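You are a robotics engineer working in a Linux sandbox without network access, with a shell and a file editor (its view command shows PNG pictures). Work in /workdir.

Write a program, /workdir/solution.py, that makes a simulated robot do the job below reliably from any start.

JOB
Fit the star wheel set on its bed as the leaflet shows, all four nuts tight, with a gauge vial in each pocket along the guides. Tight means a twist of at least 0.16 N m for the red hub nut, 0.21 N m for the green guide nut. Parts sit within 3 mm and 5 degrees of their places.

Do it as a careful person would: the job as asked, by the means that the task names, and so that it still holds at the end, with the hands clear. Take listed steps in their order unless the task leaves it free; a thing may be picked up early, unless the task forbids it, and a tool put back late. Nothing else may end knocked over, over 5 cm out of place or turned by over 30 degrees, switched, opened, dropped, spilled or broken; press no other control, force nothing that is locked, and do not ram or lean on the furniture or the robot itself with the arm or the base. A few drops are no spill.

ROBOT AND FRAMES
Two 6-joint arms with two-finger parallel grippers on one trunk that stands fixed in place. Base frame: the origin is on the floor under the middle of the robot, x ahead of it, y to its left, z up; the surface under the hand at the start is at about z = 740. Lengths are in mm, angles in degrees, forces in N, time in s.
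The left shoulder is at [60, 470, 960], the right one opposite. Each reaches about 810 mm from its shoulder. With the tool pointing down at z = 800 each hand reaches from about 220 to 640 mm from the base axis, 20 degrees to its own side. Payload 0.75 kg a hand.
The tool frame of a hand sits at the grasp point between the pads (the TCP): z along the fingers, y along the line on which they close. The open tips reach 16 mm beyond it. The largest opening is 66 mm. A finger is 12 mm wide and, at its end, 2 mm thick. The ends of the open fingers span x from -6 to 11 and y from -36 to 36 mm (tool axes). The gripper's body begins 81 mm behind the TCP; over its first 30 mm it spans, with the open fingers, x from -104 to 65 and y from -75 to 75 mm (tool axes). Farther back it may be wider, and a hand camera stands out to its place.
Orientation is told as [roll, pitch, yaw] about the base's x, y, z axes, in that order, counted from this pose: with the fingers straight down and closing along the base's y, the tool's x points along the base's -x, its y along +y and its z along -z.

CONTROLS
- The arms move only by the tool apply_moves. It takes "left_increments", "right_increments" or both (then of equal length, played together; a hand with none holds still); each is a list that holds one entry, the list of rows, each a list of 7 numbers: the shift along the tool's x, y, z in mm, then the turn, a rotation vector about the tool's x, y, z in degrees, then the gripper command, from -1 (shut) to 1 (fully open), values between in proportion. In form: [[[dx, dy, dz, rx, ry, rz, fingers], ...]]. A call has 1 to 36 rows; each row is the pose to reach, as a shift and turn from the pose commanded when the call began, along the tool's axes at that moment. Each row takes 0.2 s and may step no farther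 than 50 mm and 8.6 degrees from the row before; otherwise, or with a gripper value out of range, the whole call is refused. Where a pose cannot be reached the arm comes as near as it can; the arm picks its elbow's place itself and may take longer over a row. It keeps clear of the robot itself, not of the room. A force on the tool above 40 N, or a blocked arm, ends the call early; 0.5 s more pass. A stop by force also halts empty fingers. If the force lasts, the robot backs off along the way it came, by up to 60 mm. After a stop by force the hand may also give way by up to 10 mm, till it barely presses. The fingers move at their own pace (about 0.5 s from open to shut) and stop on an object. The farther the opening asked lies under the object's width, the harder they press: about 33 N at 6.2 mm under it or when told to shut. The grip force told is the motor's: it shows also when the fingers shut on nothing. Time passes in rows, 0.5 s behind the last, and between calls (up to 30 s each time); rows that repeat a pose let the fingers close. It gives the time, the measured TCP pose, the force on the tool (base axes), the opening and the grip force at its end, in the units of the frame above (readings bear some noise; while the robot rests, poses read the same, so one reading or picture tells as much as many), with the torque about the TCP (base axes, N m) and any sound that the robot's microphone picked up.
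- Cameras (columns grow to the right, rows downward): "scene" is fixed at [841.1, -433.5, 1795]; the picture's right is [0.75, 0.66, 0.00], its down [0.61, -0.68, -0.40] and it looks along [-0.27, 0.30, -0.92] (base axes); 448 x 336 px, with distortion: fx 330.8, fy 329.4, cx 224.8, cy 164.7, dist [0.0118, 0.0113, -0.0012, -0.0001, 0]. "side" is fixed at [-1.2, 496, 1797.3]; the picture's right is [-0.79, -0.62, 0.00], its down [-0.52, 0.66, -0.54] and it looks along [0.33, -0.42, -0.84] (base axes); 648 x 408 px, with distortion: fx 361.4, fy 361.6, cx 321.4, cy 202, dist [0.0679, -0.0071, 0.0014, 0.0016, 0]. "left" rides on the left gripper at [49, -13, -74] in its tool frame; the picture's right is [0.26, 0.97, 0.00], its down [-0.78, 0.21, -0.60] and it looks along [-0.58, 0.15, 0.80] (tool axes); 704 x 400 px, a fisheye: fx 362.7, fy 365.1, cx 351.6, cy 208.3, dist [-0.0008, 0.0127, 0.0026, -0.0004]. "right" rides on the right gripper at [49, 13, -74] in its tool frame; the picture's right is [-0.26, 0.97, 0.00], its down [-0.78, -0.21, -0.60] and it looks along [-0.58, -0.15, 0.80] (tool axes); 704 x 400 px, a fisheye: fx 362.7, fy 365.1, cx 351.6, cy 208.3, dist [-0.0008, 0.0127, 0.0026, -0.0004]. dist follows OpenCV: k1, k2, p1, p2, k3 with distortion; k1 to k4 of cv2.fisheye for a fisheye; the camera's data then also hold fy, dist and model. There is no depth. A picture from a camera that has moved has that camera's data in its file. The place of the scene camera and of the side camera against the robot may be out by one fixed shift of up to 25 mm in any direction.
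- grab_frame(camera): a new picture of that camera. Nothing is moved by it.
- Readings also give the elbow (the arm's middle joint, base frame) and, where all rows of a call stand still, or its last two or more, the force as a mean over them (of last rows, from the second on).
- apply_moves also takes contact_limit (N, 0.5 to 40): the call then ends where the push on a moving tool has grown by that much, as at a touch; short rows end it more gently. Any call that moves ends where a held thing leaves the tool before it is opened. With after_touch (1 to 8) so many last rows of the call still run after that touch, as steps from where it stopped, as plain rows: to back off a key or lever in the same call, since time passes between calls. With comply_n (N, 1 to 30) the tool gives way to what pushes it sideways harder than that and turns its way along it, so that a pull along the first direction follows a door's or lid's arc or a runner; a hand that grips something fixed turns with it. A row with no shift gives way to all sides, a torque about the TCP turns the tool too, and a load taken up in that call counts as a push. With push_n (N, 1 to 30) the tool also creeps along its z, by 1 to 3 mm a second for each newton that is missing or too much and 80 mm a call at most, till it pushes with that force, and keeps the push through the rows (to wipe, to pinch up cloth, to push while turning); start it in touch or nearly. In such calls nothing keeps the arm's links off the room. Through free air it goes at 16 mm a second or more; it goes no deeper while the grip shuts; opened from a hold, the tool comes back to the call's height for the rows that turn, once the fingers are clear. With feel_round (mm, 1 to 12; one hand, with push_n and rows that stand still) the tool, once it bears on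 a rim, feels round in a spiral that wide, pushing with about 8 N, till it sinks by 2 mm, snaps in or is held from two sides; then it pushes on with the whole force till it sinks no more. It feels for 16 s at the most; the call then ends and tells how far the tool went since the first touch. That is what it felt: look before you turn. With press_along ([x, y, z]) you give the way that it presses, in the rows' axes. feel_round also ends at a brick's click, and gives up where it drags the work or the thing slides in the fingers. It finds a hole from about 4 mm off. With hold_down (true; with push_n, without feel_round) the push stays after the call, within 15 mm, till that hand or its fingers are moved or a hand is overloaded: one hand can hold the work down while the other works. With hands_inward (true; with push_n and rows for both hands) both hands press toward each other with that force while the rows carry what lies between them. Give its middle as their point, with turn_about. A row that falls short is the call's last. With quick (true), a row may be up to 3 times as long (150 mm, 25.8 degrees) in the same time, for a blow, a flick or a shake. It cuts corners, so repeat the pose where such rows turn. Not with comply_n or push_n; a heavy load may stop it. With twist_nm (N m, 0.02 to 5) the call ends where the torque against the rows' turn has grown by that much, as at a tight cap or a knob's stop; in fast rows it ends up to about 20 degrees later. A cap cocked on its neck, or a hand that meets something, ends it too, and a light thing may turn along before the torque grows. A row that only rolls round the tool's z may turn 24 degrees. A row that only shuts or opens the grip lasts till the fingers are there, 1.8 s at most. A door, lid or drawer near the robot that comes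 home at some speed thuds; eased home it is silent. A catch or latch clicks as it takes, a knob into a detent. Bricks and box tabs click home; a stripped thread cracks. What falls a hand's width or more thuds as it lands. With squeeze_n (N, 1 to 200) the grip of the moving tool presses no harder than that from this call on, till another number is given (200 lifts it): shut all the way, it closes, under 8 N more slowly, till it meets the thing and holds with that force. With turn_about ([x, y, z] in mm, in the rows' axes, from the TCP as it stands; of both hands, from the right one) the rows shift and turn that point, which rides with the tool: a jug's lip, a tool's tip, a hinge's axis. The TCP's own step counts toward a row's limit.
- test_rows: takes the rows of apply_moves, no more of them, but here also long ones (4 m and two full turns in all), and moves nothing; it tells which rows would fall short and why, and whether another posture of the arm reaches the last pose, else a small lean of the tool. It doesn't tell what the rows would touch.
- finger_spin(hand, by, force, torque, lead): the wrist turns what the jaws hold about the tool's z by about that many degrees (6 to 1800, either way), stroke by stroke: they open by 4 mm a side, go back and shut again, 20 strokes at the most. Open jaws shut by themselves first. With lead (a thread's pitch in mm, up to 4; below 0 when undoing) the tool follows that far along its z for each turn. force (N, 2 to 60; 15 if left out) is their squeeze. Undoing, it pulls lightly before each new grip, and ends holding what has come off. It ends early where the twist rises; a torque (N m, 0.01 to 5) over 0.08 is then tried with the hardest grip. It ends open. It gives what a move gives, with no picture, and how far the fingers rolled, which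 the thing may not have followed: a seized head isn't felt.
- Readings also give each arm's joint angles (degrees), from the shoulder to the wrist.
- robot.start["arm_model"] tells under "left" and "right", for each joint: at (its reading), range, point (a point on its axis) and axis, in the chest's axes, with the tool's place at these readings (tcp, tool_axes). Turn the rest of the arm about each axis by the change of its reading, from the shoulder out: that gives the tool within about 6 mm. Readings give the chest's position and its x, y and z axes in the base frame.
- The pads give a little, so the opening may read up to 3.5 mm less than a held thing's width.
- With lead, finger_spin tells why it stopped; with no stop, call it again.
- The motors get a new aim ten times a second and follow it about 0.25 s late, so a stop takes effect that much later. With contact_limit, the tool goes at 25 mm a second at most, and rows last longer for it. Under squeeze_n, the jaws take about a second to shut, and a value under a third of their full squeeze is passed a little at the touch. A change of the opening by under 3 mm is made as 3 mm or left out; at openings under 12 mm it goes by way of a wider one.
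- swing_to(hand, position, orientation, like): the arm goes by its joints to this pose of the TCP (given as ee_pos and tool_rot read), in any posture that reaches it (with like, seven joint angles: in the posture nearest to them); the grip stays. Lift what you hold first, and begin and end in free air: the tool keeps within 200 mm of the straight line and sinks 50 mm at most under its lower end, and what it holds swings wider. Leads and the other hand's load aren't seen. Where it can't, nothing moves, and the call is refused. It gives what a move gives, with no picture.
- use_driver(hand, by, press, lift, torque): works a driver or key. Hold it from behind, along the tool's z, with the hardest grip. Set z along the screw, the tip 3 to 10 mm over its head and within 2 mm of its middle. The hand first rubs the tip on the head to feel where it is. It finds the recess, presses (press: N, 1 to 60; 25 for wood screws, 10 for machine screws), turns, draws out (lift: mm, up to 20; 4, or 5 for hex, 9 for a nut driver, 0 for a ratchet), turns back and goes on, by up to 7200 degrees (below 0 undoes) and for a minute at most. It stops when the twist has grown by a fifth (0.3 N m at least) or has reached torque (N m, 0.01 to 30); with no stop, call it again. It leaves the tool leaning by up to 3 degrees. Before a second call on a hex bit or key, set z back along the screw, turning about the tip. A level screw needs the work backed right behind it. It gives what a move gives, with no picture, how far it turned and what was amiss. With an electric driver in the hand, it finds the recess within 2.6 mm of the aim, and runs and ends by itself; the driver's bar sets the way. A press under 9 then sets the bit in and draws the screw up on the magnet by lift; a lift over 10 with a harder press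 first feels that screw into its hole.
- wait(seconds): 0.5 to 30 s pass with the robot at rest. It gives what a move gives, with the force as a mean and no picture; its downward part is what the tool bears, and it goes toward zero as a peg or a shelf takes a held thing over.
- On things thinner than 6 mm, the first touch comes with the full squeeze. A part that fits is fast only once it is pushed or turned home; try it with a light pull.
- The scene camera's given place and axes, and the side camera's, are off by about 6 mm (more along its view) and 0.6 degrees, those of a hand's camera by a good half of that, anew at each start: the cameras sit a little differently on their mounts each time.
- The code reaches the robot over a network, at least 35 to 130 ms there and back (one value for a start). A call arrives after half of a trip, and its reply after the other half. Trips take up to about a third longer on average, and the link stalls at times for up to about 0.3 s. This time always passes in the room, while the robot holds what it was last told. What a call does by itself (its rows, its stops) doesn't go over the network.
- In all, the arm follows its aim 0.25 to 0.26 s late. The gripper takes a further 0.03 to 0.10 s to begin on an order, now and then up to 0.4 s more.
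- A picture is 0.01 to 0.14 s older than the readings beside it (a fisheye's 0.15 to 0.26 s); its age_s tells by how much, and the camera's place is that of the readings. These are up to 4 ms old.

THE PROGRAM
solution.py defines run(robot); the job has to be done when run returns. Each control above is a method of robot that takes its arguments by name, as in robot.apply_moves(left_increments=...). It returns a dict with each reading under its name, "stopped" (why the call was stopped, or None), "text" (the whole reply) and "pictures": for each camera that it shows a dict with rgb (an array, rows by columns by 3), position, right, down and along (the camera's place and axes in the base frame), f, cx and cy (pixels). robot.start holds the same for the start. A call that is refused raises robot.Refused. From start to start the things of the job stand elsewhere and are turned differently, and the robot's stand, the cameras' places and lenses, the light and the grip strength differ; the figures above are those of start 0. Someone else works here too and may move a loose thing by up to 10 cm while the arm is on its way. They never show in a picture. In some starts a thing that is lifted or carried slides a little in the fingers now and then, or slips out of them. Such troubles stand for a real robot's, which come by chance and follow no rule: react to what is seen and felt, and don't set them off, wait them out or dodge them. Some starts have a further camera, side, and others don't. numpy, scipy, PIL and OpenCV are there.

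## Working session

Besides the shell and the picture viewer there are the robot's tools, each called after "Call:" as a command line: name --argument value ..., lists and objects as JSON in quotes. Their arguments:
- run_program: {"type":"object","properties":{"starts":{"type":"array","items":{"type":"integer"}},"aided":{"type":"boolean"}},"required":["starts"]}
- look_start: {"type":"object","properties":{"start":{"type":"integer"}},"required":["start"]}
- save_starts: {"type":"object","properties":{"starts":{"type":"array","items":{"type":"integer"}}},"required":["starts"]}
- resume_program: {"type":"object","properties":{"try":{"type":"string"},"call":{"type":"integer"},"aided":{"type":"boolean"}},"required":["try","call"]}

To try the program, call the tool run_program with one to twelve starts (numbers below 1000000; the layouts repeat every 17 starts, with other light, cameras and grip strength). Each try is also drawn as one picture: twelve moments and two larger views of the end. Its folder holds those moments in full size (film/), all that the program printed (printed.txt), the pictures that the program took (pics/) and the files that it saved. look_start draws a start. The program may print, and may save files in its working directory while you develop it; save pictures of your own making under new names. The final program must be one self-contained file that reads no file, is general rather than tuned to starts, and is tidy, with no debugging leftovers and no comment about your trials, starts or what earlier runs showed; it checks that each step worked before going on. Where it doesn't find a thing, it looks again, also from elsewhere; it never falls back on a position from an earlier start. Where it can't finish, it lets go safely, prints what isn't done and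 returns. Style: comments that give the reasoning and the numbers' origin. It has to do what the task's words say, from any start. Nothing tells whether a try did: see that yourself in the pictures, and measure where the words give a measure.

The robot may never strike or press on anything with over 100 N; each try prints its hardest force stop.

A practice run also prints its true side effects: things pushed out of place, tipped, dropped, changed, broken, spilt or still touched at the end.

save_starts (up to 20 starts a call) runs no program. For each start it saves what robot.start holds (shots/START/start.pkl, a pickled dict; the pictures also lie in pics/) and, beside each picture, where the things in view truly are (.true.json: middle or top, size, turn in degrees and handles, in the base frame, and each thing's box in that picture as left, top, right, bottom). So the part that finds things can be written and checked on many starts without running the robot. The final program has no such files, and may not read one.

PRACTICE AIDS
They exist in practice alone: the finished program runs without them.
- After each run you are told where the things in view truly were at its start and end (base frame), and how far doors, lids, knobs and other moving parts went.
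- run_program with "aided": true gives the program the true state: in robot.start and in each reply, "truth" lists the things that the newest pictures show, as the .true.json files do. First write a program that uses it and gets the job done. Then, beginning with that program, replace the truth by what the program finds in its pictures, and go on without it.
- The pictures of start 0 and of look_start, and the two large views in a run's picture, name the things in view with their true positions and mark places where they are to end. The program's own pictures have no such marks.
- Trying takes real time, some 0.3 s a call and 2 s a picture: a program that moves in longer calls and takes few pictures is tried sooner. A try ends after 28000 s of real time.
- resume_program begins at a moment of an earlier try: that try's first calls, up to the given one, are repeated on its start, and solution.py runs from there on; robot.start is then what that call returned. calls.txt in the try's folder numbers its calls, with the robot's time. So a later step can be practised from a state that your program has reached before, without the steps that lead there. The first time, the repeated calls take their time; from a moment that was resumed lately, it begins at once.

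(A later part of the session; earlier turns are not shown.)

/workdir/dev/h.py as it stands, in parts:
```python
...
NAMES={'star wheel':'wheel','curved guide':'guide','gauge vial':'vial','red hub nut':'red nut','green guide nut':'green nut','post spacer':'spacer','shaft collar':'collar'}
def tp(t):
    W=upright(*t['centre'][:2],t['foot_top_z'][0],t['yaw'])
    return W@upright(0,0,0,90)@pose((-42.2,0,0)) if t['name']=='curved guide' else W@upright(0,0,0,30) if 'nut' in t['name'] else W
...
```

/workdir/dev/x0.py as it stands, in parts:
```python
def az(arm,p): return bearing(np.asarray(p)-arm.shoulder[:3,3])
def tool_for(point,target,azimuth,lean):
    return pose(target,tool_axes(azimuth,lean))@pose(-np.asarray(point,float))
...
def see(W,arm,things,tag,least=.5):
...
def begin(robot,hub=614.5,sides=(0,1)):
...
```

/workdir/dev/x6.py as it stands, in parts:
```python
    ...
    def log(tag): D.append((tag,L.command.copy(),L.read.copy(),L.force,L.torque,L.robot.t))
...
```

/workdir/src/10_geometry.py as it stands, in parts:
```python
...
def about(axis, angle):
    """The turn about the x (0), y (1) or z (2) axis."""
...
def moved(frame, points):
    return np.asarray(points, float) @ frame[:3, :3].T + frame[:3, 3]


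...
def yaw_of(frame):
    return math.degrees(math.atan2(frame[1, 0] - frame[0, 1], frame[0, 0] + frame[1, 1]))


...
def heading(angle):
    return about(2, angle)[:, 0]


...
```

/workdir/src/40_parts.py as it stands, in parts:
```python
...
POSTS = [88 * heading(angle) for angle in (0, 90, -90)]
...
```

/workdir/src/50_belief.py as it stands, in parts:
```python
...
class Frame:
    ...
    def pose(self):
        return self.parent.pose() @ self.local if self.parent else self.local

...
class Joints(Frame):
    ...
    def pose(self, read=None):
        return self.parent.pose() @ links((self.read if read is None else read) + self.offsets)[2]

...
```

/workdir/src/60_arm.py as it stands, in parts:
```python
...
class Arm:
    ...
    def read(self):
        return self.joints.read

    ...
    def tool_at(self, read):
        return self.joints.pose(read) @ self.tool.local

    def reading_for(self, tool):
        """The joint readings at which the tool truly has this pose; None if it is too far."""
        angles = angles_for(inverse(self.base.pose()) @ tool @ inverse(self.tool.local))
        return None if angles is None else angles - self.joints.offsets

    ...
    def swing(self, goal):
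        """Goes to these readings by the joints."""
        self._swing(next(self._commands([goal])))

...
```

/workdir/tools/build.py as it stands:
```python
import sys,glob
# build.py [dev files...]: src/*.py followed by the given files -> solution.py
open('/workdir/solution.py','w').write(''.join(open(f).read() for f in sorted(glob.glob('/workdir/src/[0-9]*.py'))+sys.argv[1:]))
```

View /workdir/view/a.png

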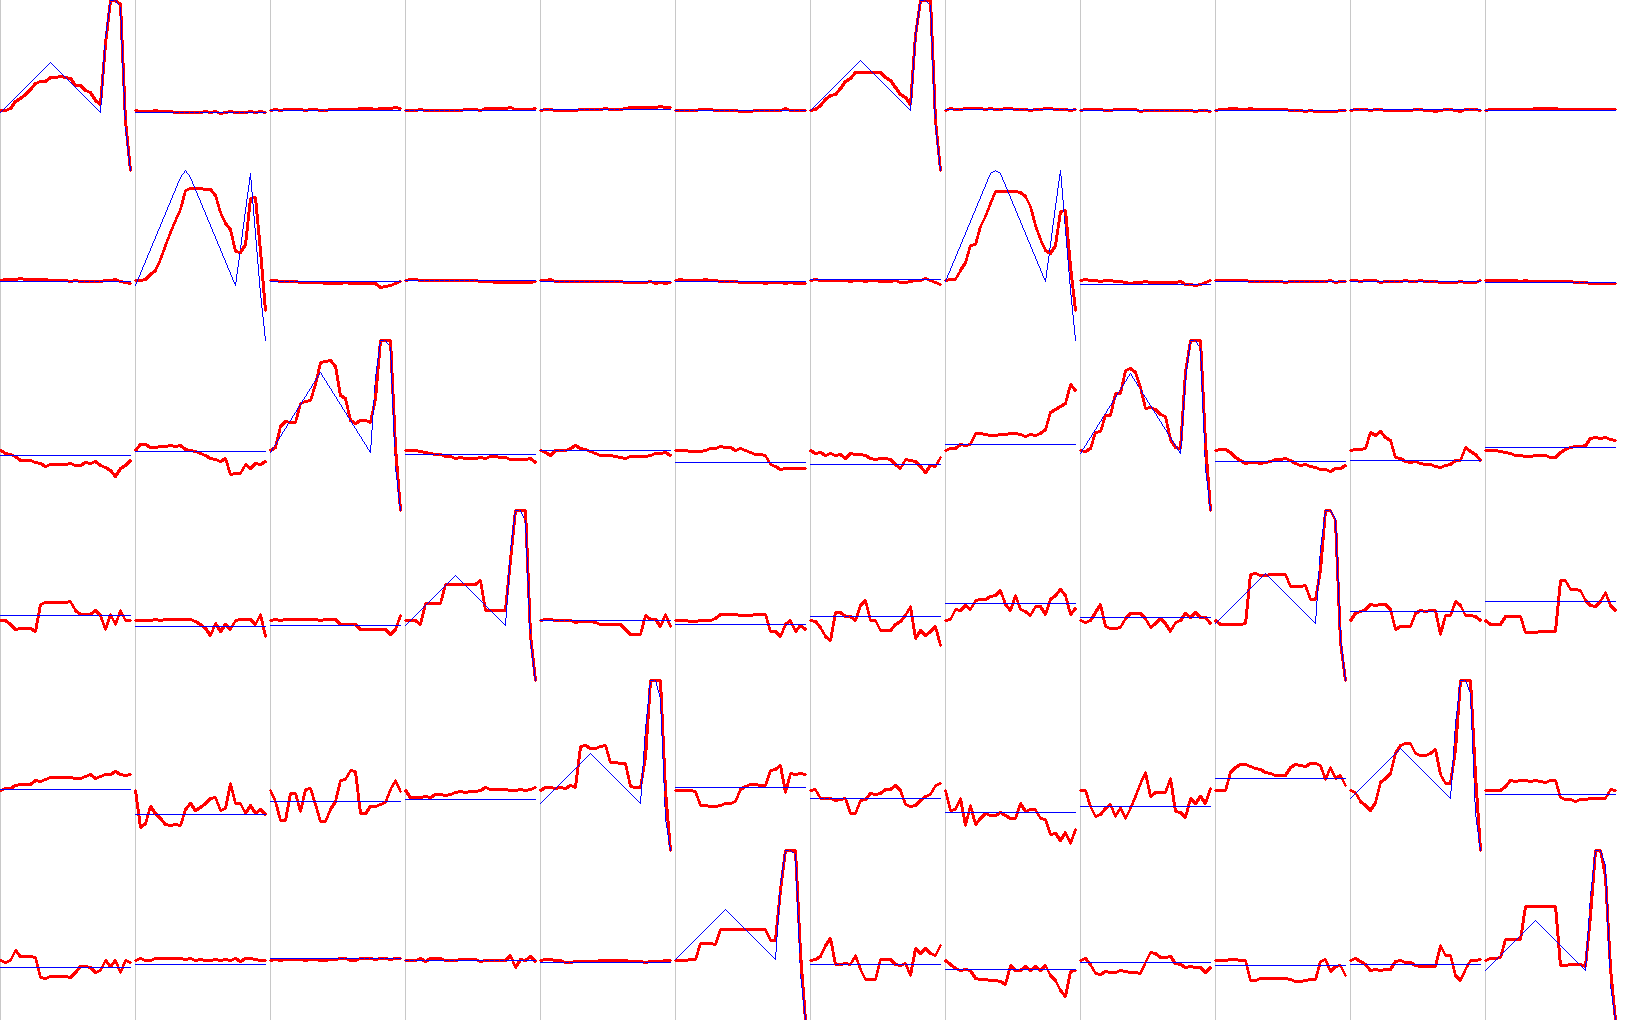

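```bash
cd /workdir; ls runs/006_start0/pics runs/007_start0/pics runs/005_start0/pics | grep -v json | tr '\n' ' '; cat dev/e2.py | head -40; python - <<'E'
import pickle
for r in ('006','007'):
    L=pickle.load(open(f'runs/{r}_start0/log.pkl','rb')); print([(i,e['tag'],e['side']) for i,e in enumerate(L)])
E
```

```text
runs/005_start0/pics: 000_left.png 000_right.png 000_scene.png 000_side.png 006_left.png  runs/006_start0/pics: 000_left.png 000_right.png 000_scene.png 000_side.png 006_left.png 009_left.png 011_left.png 013_left.png 016_left.png 018_left.png 020_left.png 023_left.png 025_left.png 027_left.png 030_left.png 032_left.png 035_left.png 093_left.png 095_left.png 098_left.png 100_left.png 103_left.png  runs/007_start0/pics: 000_left.png 000_right.png 000_scene.png 000_side.png 006_left.png 016_left.png 026_left.png 031_left.png 041_left.png 051_left.png 056_left.png 066_left.png 076_left.png 080_left.png 091_left.png 101_left.png 105_left.png 116_left.png 126_left.png 130_left.png 140_left.png 151_left.png 161_right.png 163_right.png 165_right.png def run(robot):
    L,R=Arm(robot,'left'),Arm(robot,'right')
    R.swing([350,-300,1000],rot([0,0,0])); R.say()
    L.swing([400,150,1000],rot([0,0,0])); L.say()
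    p=[560,70,880]; L.go(p,L.lean(p,28),hold=2); L.say('go')
    q0=L.cq.copy()
    for j in range(6):
        for d in (-2,-1.5,-1,-.5,0,.25,.5,.75,1,.75,.5,.25,0,-.5,-1,-1.5,-2,-2.5,0):
            e=np.zeros(6); e[j]=d; L.goq(q0+e); L.say(f'{j} {d}')
            if d in(-2,1): L.pic(f'j{j} {d}')
    L.wait(5); L.say('wait'); L.wait(20); L.say('wait')
    p=[400,100,950]; L.go(p,rot([0,-40,-10]),hold=2); L.say('go')
    R.go([330,-70,960],rot([0,-50,90]),hold=2); R.say(); R.pic('side')
    L.grip(-1); R.pic('side')
    R.go([300,-130,960],rot([0,-50,70]),hold=2); R.say(); R.pic('side')
    save()
[(0, 'leaf', 'left'), (1, 'leaf', 'left'), (2, 'leaf', 'left'), (3, 'leaf', 'left'), (4, 'leaf', 'left'), (5, 'bed', 'left'), (6, 'bed', 'left'), (7, 'bed', 'left'), (8, 'bed', 'left'), (9, 'bed', 'left'), (10, 'bed', 'left'), (11, 'bed', 'left'), (12, 'bed', 'left'), (13, 'grip', 'left'), (14, 'grip', 'left'), (15, 'grip', 'left'), (16, 'grip', 'left'), (17, 'grip', 'left')]
[(0, 'j0 -2', 'left'), (1, 'j0 1', 'left'), (2, 'j0 -2', 'left'), (3, 'j1 -2', 'left'), (4, 'j1 1', 'left'), (5, 'j1 -2', 'left'), (6, 'j2 -2', 'left'), (7, 'j2 1', 'left'), (8, 'j2 -2', 'left'), (9, 'j3 -2', 'left'), (10, 'j3 1', 'left'), (11, 'j3 -2', 'left'), (12, 'j4 -2', 'left'), (13, 'j4 1', 'left'), (14, 'j4 -2', 'left'), (15, 'j5 -2', 'left'), (16, 'j5 1', 'left'), (17, 'j5 -2', 'left'), (18, 'side', 'right'), (19, 'side', 'right'), (20, 'side', 'right')]
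```

```bash
cd /workdir; python - <<'E'
import cv2,numpy as np
ims=[cv2.imread(f'runs/007_start0/pics/{n}_right.png')[::-1,::-1] for n in (161,165)]
im=np.hstack(ims).astype(float); im=255*(im/255)**.5
cv2.imwrite('view/a.png',im.astype(np.uint8))
E
```

```text
(no output)
```

View /workdir/view/a.png

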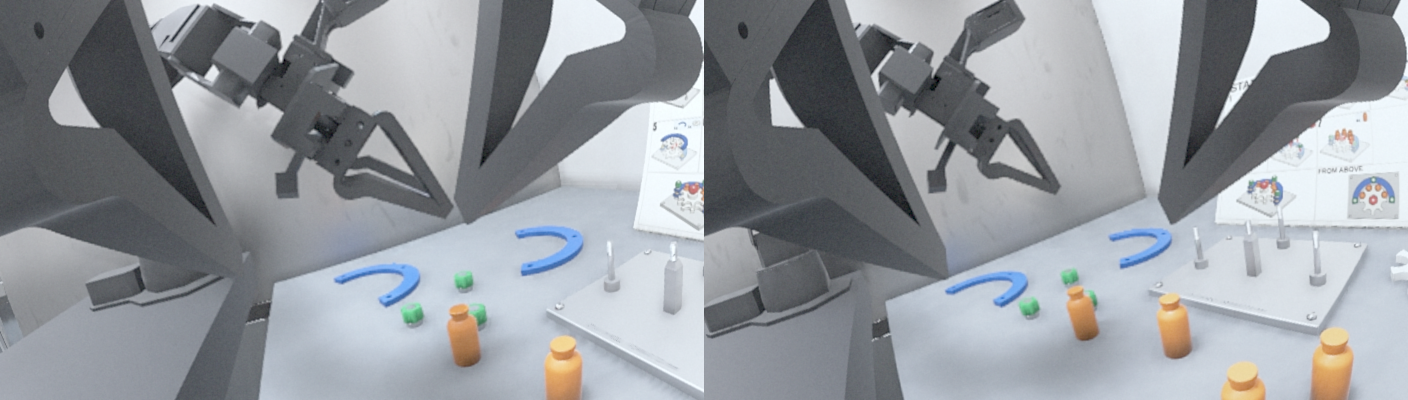

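```bash
cd /workdir; cat > dev/x7.py <<'E'
def margin(W,L,z,sh,lean=None):
    from scipy.optimize import least_squares
    far=moved(W.bed.pose(),POSTS[0]+(0,0,z)); a=az(L,far); off=L.joints.offsets
    def T(x): return L.tool_at(np.array([x[0],sh,x[1],-off[3],x[2],-off[5]]))
    def res(x):
        t=T(x); d=about(2,-a)@(moved(t,(-1.7,0,15.3))-far); ln=math.degrees(math.acos(-t[2,2]))
        return [d[1],d[2],ln-lean if lean else x[2]+off[4]]
    x=least_squares(res,[a,35,5]).x
    return round(float((about(2,-a)@(moved(T(x),(-1.7,0,15.3))-far))[0]),1)
@guarded
def run(robot):
    W=begin(robot,sides=(0,)); L,R=W.arms; c=W.bed.pose()[:3,3]; far=moved(W.bed.pose(),POSTS[0])
    for z,back,lean in ((130,110,45),(105,70,52),(95,30,58)):
        a=az(L,far); L.swing(L.reading_for(tool_for((0,0,15),far+(0,0,z)-back*heading(a),a,lean))); see(W,L,[W.bed],'far')
    print('RES',[margin(W,L,70,70.4,l) for l in (None,62,58,55)],margin(W,L,70,71.7),np.round(L.joints.offsets,1))
E
python tools/build.py dev/h.py dev/x0.py dev/x7.py; python - <<'E'
exec(open('dev/lib.py').read())
for s in range(17):
    T={}
    for c in ('scene','side'):
        f=f'shots/{s}/pics/000_{c}.true.json'
        if os.path.exists(f):
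            for t in json.load(open(f))['things']: T[tuple(t['centre'])]=t
    print(s,len(T),[(int(tp(t)[0,3]),int(tp(t)[1,3]),int(yaw_of(tp(t)))) for t in T.values() if 'guide'==NAMES[t['name']]],[(*map(int,t['centre'][:2]),) for t in T.values() if 'wheel'==NAMES[t['name']]])
E
```

```text
0 16 [(373, 437, 17), (648, 344, -31)] [(683, -195), (649, -406)]
1 16 [(522, 349, -13), (677, 316, 1)] [(684, -182), (659, -345)]
2 16 [(529, 275, -2), (682, 304, 1)] [(702, -208), (672, -354)]
3 16 [(447, 294, 3), (624, 315, -2)] [(615, -187), (674, -350)]
4 16 [(512, 318, 81), (670, 313, -3)] [(701, -238), (584, -287)]
5 16 [(473, 289, -6), (630, 306, -6)] [(663, -204), (510, -403)]
6 16 [(543, 295, 0), (665, 271, -2)] [(693, -203), (637, -389)]
7 16 [(567, 347, -171), (681, 296, -6)] [(715, -194), (649, -383)]
8 16 [(472, 284, -6), (639, 291, 2)] [(708, -193), (718, -418)]
9 16 [(525, 316, -2), (671, 285, 3)] [(686, -202), (633, -384)]
10 16 [(539, 289, -2), (670, 282, 3)] [(650, -208), (406, -378)]
11 16 [(543, 295, 0), (680, 306, 0)] [(701, -231), (635, -395)]
12 16 [(543, 295, 0), (685, 319, 0)] [(697, -207), (722, -396)]
13 16 [(527, 324, 3), (667, 275, 2)] [(651, -189), (617, -421)]
14 16 [(493, 295, 0), (628, 310, -5)] [(736, -281), (534, -321)]
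15 16 [(600, 292, -178), (690, 324, 1)] [(642, -176), (722, -395)]
16 16 [(531, 281, 0), (675, 305, -6)] [(676, -229), (637, -354)]
```

Call:
run_program --starts '[17,18,19,21,23,24,25,26,27,28]' --aided true

```text
start 17: the program ran to its end; ended at 29 s after 24 calls; force stops 0; side effects: none; picture: runs/020_start17/film.png
truly, at the start (base frame, mm): shaft collar middle [287.0, -154.0, 746.0], turned 94.0 degrees; star wheel middle [683.0, -195.0, 751.0], turned -70.0 degrees; curved guide middle [414.0, 450.0, 745.0], turned -73.0 degrees; star wheel middle [649.0, -406.0, 751.0], turned 135.0 degrees; curved guide middle [684.0, 322.0, 745.0], turned -122.0 degrees; post spacer middle [333.0, -308.0, 746.0], turned -112.0 degrees; post spacer middle [429.0, -203.0, 746.0], turned -170.0 degrees; post spacer middle [556.0, -228.0, 746.0], turned -33.0 degrees; gauge vial middle [427.0, 144.0, 771.0], turned 156.0 degrees; gauge vial middle [460.0, 27.0, 771.0], turned 142.0 degrees; gauge vial middle [404.0, -92.0, 771.0], turned -32.0 degrees; gauge vial middle [460.0, -133.0, 771.0], turned 108.0 degrees; red hub nut middle [516.0, -287.0, 753.0], turned -178.0 degrees; green guide nut middle [465.0, 196.0, 753.0], turned -85.0 degrees; green guide nut middle [503.0, 301.0, 753.0], turned 154.0 degrees; green guide nut middle [407.0, 260.0, 753.0], turned 110.0 degrees
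truly, at the end (base frame, mm): shaft collar middle [287.0, -154.0, 746.0], turned 94.0 degrees; star wheel middle [683.0, -195.0, 751.0], turned -70.0 degrees; curved guide middle [414.0, 450.0, 745.0], turned -73.0 degrees; star wheel middle [649.0, -406.0, 751.0], turned 135.0 degrees; curved guide middle [684.0, 322.0, 745.0], turned -122.0 degrees; post spacer middle [333.0, -308.0, 746.0], turned -112.0 degrees; post spacer middle [429.0, -203.0, 746.0], turned -170.0 degrees; post spacer middle [556.0, -228.0, 746.0], turned -33.0 degrees; gauge vial middle [427.0, 144.0, 771.0], turned 156.0 degrees; gauge vial middle [460.0, 27.0, 771.0], turned 142.0 degrees; gauge vial middle [404.0, -92.0, 771.0], turned -32.0 degrees; gauge vial middle [460.0, -133.0, 771.0], turned 108.0 degrees; red hub nut middle [516.0, -287.0, 753.0], turned -178.0 degrees; green guide nut middle [465.0, 196.0, 753.0], turned -85.0 degrees; green guide nut middle [503.0, 301.0, 753.0], turned 154.0 degrees; green guide nut middle [407.0, 260.0, 753.0], turned 110.0 degrees
RES [11.1, 8.3, 4.3, 0.2] 14.6 [-1.5  0.2  0.   5.9  0.1  0.5]

start 18: the program ran to its end; ended at 27 s after 24 calls; force stops 0; side effects: none; picture: runs/020_start18/film.png
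truly, at the start (base frame, mm): shaft collar middle [330.0, -290.0, 746.0], turned 137.0 degrees; star wheel middle [684.0, -182.0, 751.0], turned -77.0 degrees; curved guide middle [564.0, 340.0, 745.0], turned -103.0 degrees; star wheel middle [659.0, -345.0, 751.0], turned 87.0 degrees; curved guide middle [720.0, 317.0, 745.0], turned -89.0 degrees; post spacer middle [465.0, -166.0, 746.0], turned -22.0 degrees; post spacer middle [396.0, -176.0, 746.0], turned -40.0 degrees; post spacer middle [531.0, -227.0, 746.0], turned -9.0 degrees; gauge vial middle [443.0, 139.0, 771.0], turned -119.0 degrees; gauge vial middle [528.0, -161.0, 771.0], turned -26.0 degrees; gauge vial middle [459.0, -94.0, 771.0], turned 80.0 degrees; gauge vial middle [404.0, -380.0, 771.0], turned -99.0 degrees; red hub nut middle [466.0, 20.0, 753.0], turned 56.0 degrees; green guide nut middle [325.0, 211.0, 753.0], turned -92.0 degrees; green guide nut middle [356.0, -52.0, 753.0], turned -117.0 degrees; green guide nut middle [372.0, 361.0, 753.0], turned 166.0 degrees
truly, at the end (base frame, mm): shaft collar middle [330.0, -290.0, 746.0], turned 137.0 degrees; star wheel middle [684.0, -182.0, 751.0], turned -77.0 degrees; curved guide middle [564.0, 340.0, 745.0], turned -103.0 degrees; star wheel middle [659.0, -345.0, 751.0], turned 87.0 degrees; curved guide middle [720.0, 317.0, 745.0], turned -89.0 degrees; post spacer middle [465.0, -166.0, 746.0], turned -22.0 degrees; post spacer middle [396.0, -176.0, 746.0], turned -40.0 degrees; post spacer middle [531.0, -227.0, 746.0], turned -9.0 degrees; gauge vial middle [443.0, 139.0, 771.0], turned -119.0 degrees; gauge vial middle [528.0, -161.0, 771.0], turned -26.0 degrees; gauge vial middle [459.0, -94.0, 771.0], turned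 80.0 degrees; gauge vial middle [404.0, -380.0, 771.0], turned -99.0 degrees; red hub nut middle [466.0, 20.0, 753.0], turned 56.0 degrees; green guide nut middle [325.0, 211.0, 753.0], turned -92.0 degrees; green guide nut middle [356.0, -52.0, 753.0], turned -117.0 degrees; green guide nut middle [372.0, 361.0, 753.0], turned 166.0 degrees
RES [3.8, 1.2, -2.7, -6.7] 7.3 [-0.9 -0.1  0.2  2.3 -1.7 -4.1]

start 19: the program ran to its end; ended at 27 s after 24 calls; force stops 0; side effects: none; picture: runs/020_start19/film.png
truly, at the start (base frame, mm): shaft collar middle [372.0, -394.0, 746.0], turned 147.0 degrees; star wheel middle [702.0, -208.0, 751.0], turned -75.0 degrees; curved guide middle [572.0, 274.0, 745.0], turned -92.0 degrees; star wheel middle [672.0, -354.0, 751.0], turned -141.0 degrees; curved guide middle [725.0, 305.0, 745.0], turned -89.0 degrees; post spacer middle [560.0, -148.0, 746.0], turned -178.0 degrees; post spacer middle [474.0, -159.0, 746.0], turned 88.0 degrees; post spacer middle [514.0, -270.0, 746.0], turned 13.0 degrees; gauge vial middle [520.0, -207.0, 771.0], turned -124.0 degrees; gauge vial middle [353.0, 273.0, 771.0], turned 54.0 degrees; gauge vial middle [387.0, -216.0, 771.0], turned -93.0 degrees; gauge vial middle [516.0, -435.0, 771.0], turned 109.0 degrees; red hub nut middle [382.0, 88.0, 753.0], turned -94.0 degrees; green guide nut middle [405.0, 445.0, 753.0], turned -54.0 degrees; green guide nut middle [468.0, 64.0, 753.0], turned -7.0 degrees; green guide nut middle [349.0, 193.0, 753.0], turned -72.0 degrees
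truly, at the end (base frame, mm): shaft collar middle [372.0, -394.0, 746.0], turned 147.0 degrees; star wheel middle [702.0, -208.0, 751.0], turned -75.0 degrees; curved guide middle [572.0, 274.0, 745.0], turned -92.0 degrees; star wheel middle [672.0, -354.0, 751.0], turned -141.0 degrees; curved guide middle [725.0, 305.0, 745.0], turned -89.0 degrees; post spacer middle [560.0, -148.0, 746.0], turned -178.0 degrees; post spacer middle [474.0, -159.0, 746.0], turned 88.0 degrees; post spacer middle [514.0, -270.0, 746.0], turned 13.0 degrees; gauge vial middle [520.0, -207.0, 771.0], turned -124.0 degrees; gauge vial middle [353.0, 273.0, 771.0], turned 54.0 degrees; gauge vial middle [387.0, -216.0, 771.0], turned -93.0 degrees; gauge vial middle [516.0, -435.0, 771.0], turned 109.0 degrees; red hub nut middle [382.0, 88.0, 753.0], turned -94.0 degrees; green guide nut middle [405.0, 445.0, 753.0], turned -54.0 degrees; green guide nut middle [468.0, 64.0, 753.0], turned -7.0 degrees; green guide nut middle [349.0, 193.0, 753.0], turned -72.0 degrees
RES [12.8, 10.1, 6.1, 2.0] 16.3 [-0.7 -0.  -0.1  2.8  1.8  4. ]

start 21: the program ran to its end; ended at 26 s after 24 calls; force stops 0; side effects: none; picture: runs/020_start21/film.png
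truly, at the start (base frame, mm): shaft collar middle [458.0, 223.0, 746.0], turned 94.0 degrees; star wheel middle [701.0, -238.0, 751.0], turned -97.0 degrees; curved guide middle [519.0, 360.0, 745.0], turned -9.0 degrees; star wheel middle [584.0, -287.0, 751.0], turned -133.0 degrees; curved guide middle [713.0, 311.0, 745.0], turned -93.0 degrees; post spacer middle [447.0, -41.0, 746.0], turned 74.0 degrees; post spacer middle [392.0, -329.0, 746.0], turned 3.0 degrees; post spacer middle [455.0, -324.0, 746.0], turned 127.0 degrees; gauge vial middle [611.0, 198.0, 771.0], turned 125.0 degrees; gauge vial middle [392.0, -190.0, 771.0], turned -29.0 degrees; gauge vial middle [506.0, -145.0, 771.0], turned -77.0 degrees; gauge vial middle [478.0, -90.0, 771.0], turned 117.0 degrees; red hub nut middle [358.0, 28.0, 753.0], turned -173.0 degrees; green guide nut middle [542.0, 227.0, 753.0], turned 21.0 degrees; green guide nut middle [334.0, 94.0, 753.0], turned 26.0 degrees; green guide nut middle [333.0, 293.0, 753.0], turned -80.0 degrees
truly, at the end (base frame, mm): shaft collar middle [458.0, 223.0, 746.0], turned 94.0 degrees; star wheel middle [701.0, -238.0, 751.0], turned -97.0 degrees; curved guide middle [519.0, 360.0, 745.0], turned -9.0 degrees; star wheel middle [584.0, -287.0, 751.0], turned -133.0 degrees; curved guide middle [713.0, 311.0, 745.0], turned -93.0 degrees; post spacer middle [447.0, -41.0, 746.0], turned 74.0 degrees; post spacer middle [392.0, -329.0, 746.0], turned 3.0 degrees; post spacer middle [455.0, -324.0, 746.0], turned 127.0 degrees; gauge vial middle [611.0, 198.0, 771.0], turned 125.0 degrees; gauge vial middle [392.0, -190.0, 771.0], turned -29.0 degrees; gauge vial middle [506.0, -145.0, 771.0], turned -77.0 degrees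; gauge vial middle [478.0, -90.0, 771.0], turned 117.0 degrees; red hub nut middle [358.0, 28.0, 753.0], turned -173.0 degrees; green guide nut middle [542.0, 227.0, 753.0], turned 21.0 degrees; green guide nut middle [334.0, 94.0, 753.0], turned 26.0 degrees; green guide nut middle [333.0, 293.0, 753.0], turned -80.0 degrees
RES [4.4, 1.9, -2.0, -6.0] 7.9 [ 0.8 -0.1  0.2 -2.3 -0.4 -0.7]

start 23: the program ran to its end; ended at 26 s after 24 calls; force stops 0; side effects: none; picture: runs/020_start23/film.png
truly, at the start (base frame, mm): shaft collar middle [370.0, -289.0, 746.0], turned -149.0 degrees; star wheel middle [693.0, -203.0, 751.0], turned -72.0 degrees; curved guide middle [586.0, 295.0, 745.0], turned -90.0 degrees; star wheel middle [637.0, -389.0, 751.0], turned -40.0 degrees; curved guide middle [708.0, 270.0, 745.0], turned -92.0 degrees; post spacer middle [516.0, -120.0, 746.0], turned 58.0 degrees; post spacer middle [351.0, -86.0, 746.0], turned 105.0 degrees; post spacer middle [576.0, -230.0, 746.0], turned 11.0 degrees; gauge vial middle [374.0, 325.0, 771.0], turned -131.0 degrees; gauge vial middle [537.0, -175.0, 771.0], turned -12.0 degrees; gauge vial middle [449.0, -28.0, 771.0], turned 39.0 degrees; gauge vial middle [373.0, 113.0, 771.0], turned -22.0 degrees; red hub nut middle [502.0, -270.0, 753.0], turned 71.0 degrees; green guide nut middle [393.0, 380.0, 753.0], turned 72.0 degrees; green guide nut middle [442.0, 286.0, 753.0], turned 28.0 degrees; green guide nut middle [426.0, 98.0, 753.0], turned 152.0 degrees
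truly, at the end (base frame, mm): shaft collar middle [370.0, -289.0, 746.0], turned -149.0 degrees; star wheel middle [693.0, -203.0, 751.0], turned -72.0 degrees; curved guide middle [586.0, 295.0, 745.0], turned -90.0 degrees; star wheel middle [637.0, -389.0, 751.0], turned -40.0 degrees; curved guide middle [708.0, 270.0, 745.0], turned -92.0 degrees; post spacer middle [516.0, -120.0, 746.0], turned 58.0 degrees; post spacer middle [351.0, -86.0, 746.0], turned 105.0 degrees; post spacer middle [576.0, -230.0, 746.0], turned 11.0 degrees; gauge vial middle [374.0, 325.0, 771.0], turned -131.0 degrees; gauge vial middle [537.0, -175.0, 771.0], turned -12.0 degrees; gauge vial middle [449.0, -28.0, 771.0], turned 39.0 degrees; gauge vial middle [373.0, 113.0, 771.0], turned -22.0 degrees; red hub nut middle [502.0, -270.0, 753.0], turned 71.0 degrees; green guide nut middle [393.0, 380.0, 753.0], turned 72.0 degrees; green guide nut middle [442.0, 286.0, 753.0], turned 28.0 degrees; green guide nut middle [426.0, 98.0, 753.0], turned 152.0 degrees
RES [4.0, 1.3, -2.7, -6.7] 7.4 [-1.3  0.   0.2  4.  -1.7 -1.7]

start 24: the program ran to its end; ended at 26 s after 24 calls; force stops 0; side effects: none; picture: runs/020_start24/film.png
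truly, at the start (base frame, mm): shaft collar middle [338.0, 0.0, 746.0], turned 160.0 degrees; star wheel middle [715.0, -194.0, 751.0], turned -81.0 degrees; curved guide middle [526.0, 341.0, 745.0], turned 99.0 degrees; star wheel middle [649.0, -383.0, 751.0], turned -4.0 degrees; curved guide middle [723.0, 290.0, 745.0], turned -97.0 degrees; post spacer middle [498.0, -422.0, 746.0], turned 154.0 degrees; post spacer middle [615.0, -116.0, 746.0], turned 81.0 degrees; post spacer middle [478.0, -348.0, 746.0], turned 173.0 degrees; gauge vial middle [451.0, 43.0, 771.0], turned 79.0 degrees; gauge vial middle [426.0, -15.0, 771.0], turned 176.0 degrees; gauge vial middle [457.0, 118.0, 771.0], turned -49.0 degrees; gauge vial middle [552.0, -265.0, 771.0], turned -168.0 degrees; red hub nut middle [521.0, -172.0, 753.0], turned -59.0 degrees; green guide nut middle [382.0, 103.0, 753.0], turned 92.0 degrees; green guide nut middle [291.0, 157.0, 753.0], turned 118.0 degrees; green guide nut middle [392.0, 247.0, 753.0], turned 95.0 degrees
truly, at the end (base frame, mm): shaft collar middle [338.0, 0.0, 746.0], turned 160.0 degrees; star wheel middle [715.0, -194.0, 751.0], turned -81.0 degrees; curved guide middle [526.0, 341.0, 745.0], turned 99.0 degrees; star wheel middle [649.0, -383.0, 751.0], turned -4.0 degrees; curved guide middle [723.0, 290.0, 745.0], turned -97.0 degrees; post spacer middle [498.0, -422.0, 746.0], turned 154.0 degrees; post spacer middle [615.0, -116.0, 746.0], turned 81.0 degrees; post spacer middle [478.0, -348.0, 746.0], turned 173.0 degrees; gauge vial middle [451.0, 43.0, 771.0], turned 79.0 degrees; gauge vial middle [426.0, -15.0, 771.0], turned 176.0 degrees; gauge vial middle [457.0, 118.0, 771.0], turned -49.0 degrees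; gauge vial middle [552.0, -265.0, 771.0], turned -168.0 degrees; red hub nut middle [521.0, -172.0, 753.0], turned -59.0 degrees; green guide nut middle [382.0, 103.0, 753.0], turned 92.0 degrees; green guide nut middle [291.0, 157.0, 753.0], turned 118.0 degrees; green guide nut middle [392.0, 247.0, 753.0], turned 95.0 degrees
RES [2.7, -0.0, -4.0, -8.1] 6.2 [-0.6  0.1 -0.1  1.6 -1.3  0.6]

start 25: the program ran to its end; ended at 29 s after 24 calls; force stops 0; side effects: none; picture: runs/020_start25/film.png
truly, at the start (base frame, mm): shaft collar middle [487.0, -115.0, 746.0], turned -147.0 degrees; star wheel middle [708.0, -193.0, 751.0], turned -79.0 degrees; curved guide middle [514.0, 280.0, 745.0], turned -96.0 degrees; star wheel middle [718.0, -418.0, 751.0], turned -104.0 degrees; curved guide middle [682.0, 293.0, 745.0], turned -88.0 degrees; post spacer middle [395.0, -309.0, 746.0], turned 157.0 degrees; post spacer middle [636.0, -309.0, 746.0], turned -123.0 degrees; post spacer middle [416.0, -264.0, 746.0], turned 9.0 degrees; gauge vial middle [350.0, 146.0, 771.0], turned -66.0 degrees; gauge vial middle [361.0, -173.0, 771.0], turned -160.0 degrees; gauge vial middle [415.0, 128.0, 771.0], turned -60.0 degrees; gauge vial middle [563.0, -230.0, 771.0], turned 8.0 degrees; red hub nut middle [340.0, -364.0, 753.0], turned -178.0 degrees; green guide nut middle [523.0, 500.0, 753.0], turned -34.0 degrees; green guide nut middle [398.0, 43.0, 753.0], turned -121.0 degrees; green guide nut middle [317.0, 271.0, 753.0], turned 131.0 degrees
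truly, at the end (base frame, mm): shaft collar middle [487.0, -115.0, 746.0], turned -147.0 degrees; star wheel middle [708.0, -193.0, 751.0], turned -79.0 degrees; curved guide middle [514.0, 280.0, 745.0], turned -96.0 degrees; star wheel middle [718.0, -418.0, 751.0], turned -104.0 degrees; curved guide middle [682.0, 293.0, 745.0], turned -88.0 degrees; post spacer middle [395.0, -309.0, 746.0], turned 157.0 degrees; post spacer middle [636.0, -309.0, 746.0], turned -123.0 degrees; post spacer middle [416.0, -264.0, 746.0], turned 9.0 degrees; gauge vial middle [350.0, 146.0, 771.0], turned -66.0 degrees; gauge vial middle [361.0, -173.0, 771.0], turned -160.0 degrees; gauge vial middle [415.0, 128.0, 771.0], turned -60.0 degrees; gauge vial middle [563.0, -230.0, 771.0], turned 8.0 degrees; red hub nut middle [340.0, -364.0, 753.0], turned -178.0 degrees; green guide nut middle [523.0, 500.0, 753.0], turned -34.0 degrees; green guide nut middle [398.0, 43.0, 753.0], turned -121.0 degrees; green guide nut middle [317.0, 271.0, 753.0], turned 131.0 degrees
RES [11.6, 8.9, 5.0, 0.9] 15.1 [-0.1  0.1  0.1  1.   1.5  0. ]

start 26: the program ran to its end; ended at 26 s after 24 calls; force stops 0; side effects: none; picture: runs/020_start26/film.png
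truly, at the start (base frame, mm): shaft collar middle [451.0, -139.0, 746.0], turned 90.0 degrees; star wheel middle [686.0, -202.0, 751.0], turned -77.0 degrees; curved guide middle [568.0, 315.0, 745.0], turned -92.0 degrees; star wheel middle [633.0, -384.0, 751.0], turned 155.0 degrees; curved guide middle [714.0, 288.0, 745.0], turned -87.0 degrees; post spacer middle [512.0, -145.0, 746.0], turned 150.0 degrees; post spacer middle [361.0, -297.0, 746.0], turned -31.0 degrees; post spacer middle [487.0, -265.0, 746.0], turned -116.0 degrees; gauge vial middle [318.0, 255.0, 771.0], turned -126.0 degrees; gauge vial middle [567.0, -164.0, 771.0], turned 177.0 degrees; gauge vial middle [467.0, -3.0, 771.0], turned -28.0 degrees; gauge vial middle [324.0, -206.0, 771.0], turned 92.0 degrees; red hub nut middle [476.0, -206.0, 753.0], turned -22.0 degrees; green guide nut middle [399.0, 98.0, 753.0], turned 41.0 degrees; green guide nut middle [330.0, 159.0, 753.0], turned -63.0 degrees; green guide nut middle [423.0, 199.0, 753.0], turned 62.0 degrees
truly, at the end (base frame, mm): shaft collar middle [451.0, -139.0, 746.0], turned 90.0 degrees; star wheel middle [686.0, -202.0, 751.0], turned -77.0 degrees; curved guide middle [568.0, 315.0, 745.0], turned -92.0 degrees; star wheel middle [633.0, -384.0, 751.0], turned 155.0 degrees; curved guide middle [714.0, 288.0, 745.0], turned -87.0 degrees; post spacer middle [512.0, -145.0, 746.0], turned 150.0 degrees; post spacer middle [361.0, -297.0, 746.0], turned -31.0 degrees; post spacer middle [487.0, -265.0, 746.0], turned -116.0 degrees; gauge vial middle [318.0, 255.0, 771.0], turned -126.0 degrees; gauge vial middle [567.0, -164.0, 771.0], turned 177.0 degrees; gauge vial middle [467.0, -3.0, 771.0], turned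 -28.0 degrees; gauge vial middle [324.0, -206.0, 771.0], turned 92.0 degrees; red hub nut middle [476.0, -206.0, 753.0], turned -22.0 degrees; green guide nut middle [399.0, 98.0, 753.0], turned 41.0 degrees; green guide nut middle [330.0, 159.0, 753.0], turned -63.0 degrees; green guide nut middle [423.0, 199.0, 753.0], turned 62.0 degrees
RES [12.2, 9.6, 5.6, 1.6] 15.7 [-0.2  0.   0.1  1.2  1.7  2.5]

start 27: the program ran to its end; ended at 28 s after 24 calls; force stops 0; side effects: none; picture: runs/020_start27/film.png
truly, at the start (base frame, mm): shaft collar middle [484.0, -145.0, 746.0], turned -6.0 degrees; star wheel middle [650.0, -208.0, 751.0], turned -84.0 degrees; curved guide middle [582.0, 288.0, 745.0], turned -92.0 degrees; star wheel middle [406.0, -378.0, 751.0], turned 158.0 degrees; curved guide middle [713.0, 285.0, 745.0], turned -87.0 degrees; post spacer middle [496.0, -266.0, 746.0], turned -164.0 degrees; post spacer middle [383.0, -209.0, 746.0], turned 123.0 degrees; post spacer middle [536.0, -169.0, 746.0], turned 171.0 degrees; gauge vial middle [579.0, 507.0, 771.0], turned -30.0 degrees; gauge vial middle [386.0, 63.0, 771.0], turned -42.0 degrees; gauge vial middle [420.0, -44.0, 771.0], turned -151.0 degrees; gauge vial middle [341.0, -74.0, 771.0], turned 58.0 degrees; red hub nut middle [415.0, -145.0, 753.0], turned 130.0 degrees; green guide nut middle [483.0, 252.0, 753.0], turned -129.0 degrees; green guide nut middle [423.0, 294.0, 753.0], turned 108.0 degrees; green guide nut middle [477.0, 114.0, 753.0], turned -109.0 degrees
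truly, at the end (base frame, mm): shaft collar middle [484.0, -145.0, 746.0], turned -6.0 degrees; star wheel middle [650.0, -208.0, 751.0], turned -84.0 degrees; curved guide middle [582.0, 288.0, 745.0], turned -92.0 degrees; star wheel middle [406.0, -378.0, 751.0], turned 158.0 degrees; curved guide middle [713.0, 285.0, 745.0], turned -87.0 degrees; post spacer middle [496.0, -266.0, 746.0], turned -164.0 degrees; post spacer middle [383.0, -209.0, 746.0], turned 123.0 degrees; post spacer middle [536.0, -169.0, 746.0], turned 171.0 degrees; gauge vial middle [579.0, 507.0, 771.0], turned -30.0 degrees; gauge vial middle [386.0, 63.0, 771.0], turned -42.0 degrees; gauge vial middle [420.0, -44.0, 771.0], turned -151.0 degrees; gauge vial middle [341.0, -74.0, 771.0], turned 58.0 degrees; red hub nut middle [415.0, -145.0, 753.0], turned 130.0 degrees; green guide nut middle [483.0, 252.0, 753.0], turned -129.0 degrees; green guide nut middle [423.0, 294.0, 753.0], turned 108.0 degrees; green guide nut middle [477.0, 114.0, 753.0], turned -109.0 degrees
RES [6.8, 4.3, 0.4, -3.6] 10.4 [ 0.  -0.2  0.4  0.1 -0.3 -0.5]

start 28: the program ran to its end; ended at 26 s after 24 calls; force stops 0; side effects: none; picture: runs/020_start28/film.png
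truly, at the start (base frame, mm): shaft collar middle [420.0, -106.0, 746.0], turned 73.0 degrees; star wheel middle [701.0, -231.0, 751.0], turned -97.0 degrees; curved guide middle [586.0, 295.0, 745.0], turned -90.0 degrees; star wheel middle [635.0, -395.0, 751.0], turned -172.0 degrees; curved guide middle [723.0, 306.0, 745.0], turned -90.0 degrees; post spacer middle [576.0, -146.0, 746.0], turned -24.0 degrees; post spacer middle [497.0, -26.0, 746.0], turned 79.0 degrees; post spacer middle [280.0, -77.0, 746.0], turned 173.0 degrees; gauge vial middle [485.0, 217.0, 771.0], turned 168.0 degrees; gauge vial middle [553.0, -202.0, 771.0], turned 164.0 degrees; gauge vial middle [417.0, 161.0, 771.0], turned -100.0 degrees; gauge vial middle [485.0, 153.0, 771.0], turned -63.0 degrees; red hub nut middle [468.0, 66.0, 753.0], turned -58.0 degrees; green guide nut middle [377.0, 398.0, 753.0], turned 70.0 degrees; green guide nut middle [403.0, -49.0, 753.0], turned -161.0 degrees; green guide nut middle [490.0, 376.0, 753.0], turned -69.0 degrees
truly, at the end (base frame, mm): shaft collar middle [420.0, -106.0, 746.0], turned 73.0 degrees; star wheel middle [701.0, -231.0, 751.0], turned -97.0 degrees; curved guide middle [586.0, 295.0, 745.0], turned -90.0 degrees; star wheel middle [635.0, -395.0, 751.0], turned -172.0 degrees; curved guide middle [723.0, 306.0, 745.0], turned -90.0 degrees; post spacer middle [576.0, -146.0, 746.0], turned -24.0 degrees; post spacer middle [497.0, -26.0, 746.0], turned 79.0 degrees; post spacer middle [280.0, -77.0, 746.0], turned 173.0 degrees; gauge vial middle [485.0, 217.0, 771.0], turned 168.0 degrees; gauge vial middle [553.0, -202.0, 771.0], turned 164.0 degrees; gauge vial middle [417.0, 161.0, 771.0], turned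 -100.0 degrees; gauge vial middle [485.0, 153.0, 771.0], turned -63.0 degrees; red hub nut middle [468.0, 66.0, 753.0], turned -58.0 degrees; green guide nut middle [377.0, 398.0, 753.0], turned 70.0 degrees; green guide nut middle [403.0, -49.0, 753.0], turned -161.0 degrees; green guide nut middle [490.0, 376.0, 753.0], turned -69.0 degrees
RES [10.0, 7.4, 3.4, -0.6] 13.5 [-0.2  0.   0.1  1.2  0.9 -2.1]
```

```bash
cd /workdir; grep RES runs/02*/printed.txt; grep -c "False" runs/02*/out.txt
```

```text
runs/020_start17/printed.txt:RES [11.1, 8.3, 4.3, 0.2] 14.6 [-1.5  0.2  0.   5.9  0.1  0.5]
runs/020_start18/printed.txt:RES [3.8, 1.2, -2.7, -6.7] 7.3 [-0.9 -0.1  0.2  2.3 -1.7 -4.1]
runs/020_start19/printed.txt:RES [12.8, 10.1, 6.1, 2.0] 16.3 [-0.7 -0.  -0.1  2.8  1.8  4. ]
runs/020_start21/printed.txt:RES [4.4, 1.9, -2.0, -6.0] 7.9 [ 0.8 -0.1  0.2 -2.3 -0.4 -0.7]
runs/020_start23/printed.txt:RES [4.0, 1.3, -2.7, -6.7] 7.4 [-1.3  0.   0.2  4.  -1.7 -1.7]
runs/020_start24/printed.txt:RES [2.7, -0.0, -4.0, -8.1] 6.2 [-0.6  0.1 -0.1  1.6 -1.3  0.6]
runs/020_start25/printed.txt:RES [11.6, 8.9, 5.0, 0.9] 15.1 [-0.1  0.1  0.1  1.   1.5  0. ]
runs/020_start26/printed.txt:RES [12.2, 9.6, 5.6, 1.6] 15.7 [-0.2  0.   0.1  1.2  1.7  2.5]
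runs/020_start27/printed.txt:RES [6.8, 4.3, 0.4, -3.6] 10.4 [ 0.  -0.2  0.4  0.1 -0.3 -0.5]
runs/020_start28/printed.txt:RES [10.0, 7.4, 3.4, -0.6] 13.5 [-0.2  0.   0.1  1.2  0.9 -2.1]
runs/020_start17/out.txt:0
runs/020_start18/out.txt:0
runs/020_start19/out.txt:0
runs/020_start21/out.txt:0
runs/020_start23/out.txt:0
runs/020_start24/out.txt:0
runs/020_start25/out.txt:0
runs/020_start26/out.txt:0
runs/020_start27/out.txt:0
runs/020_start28/out.txt:0
```

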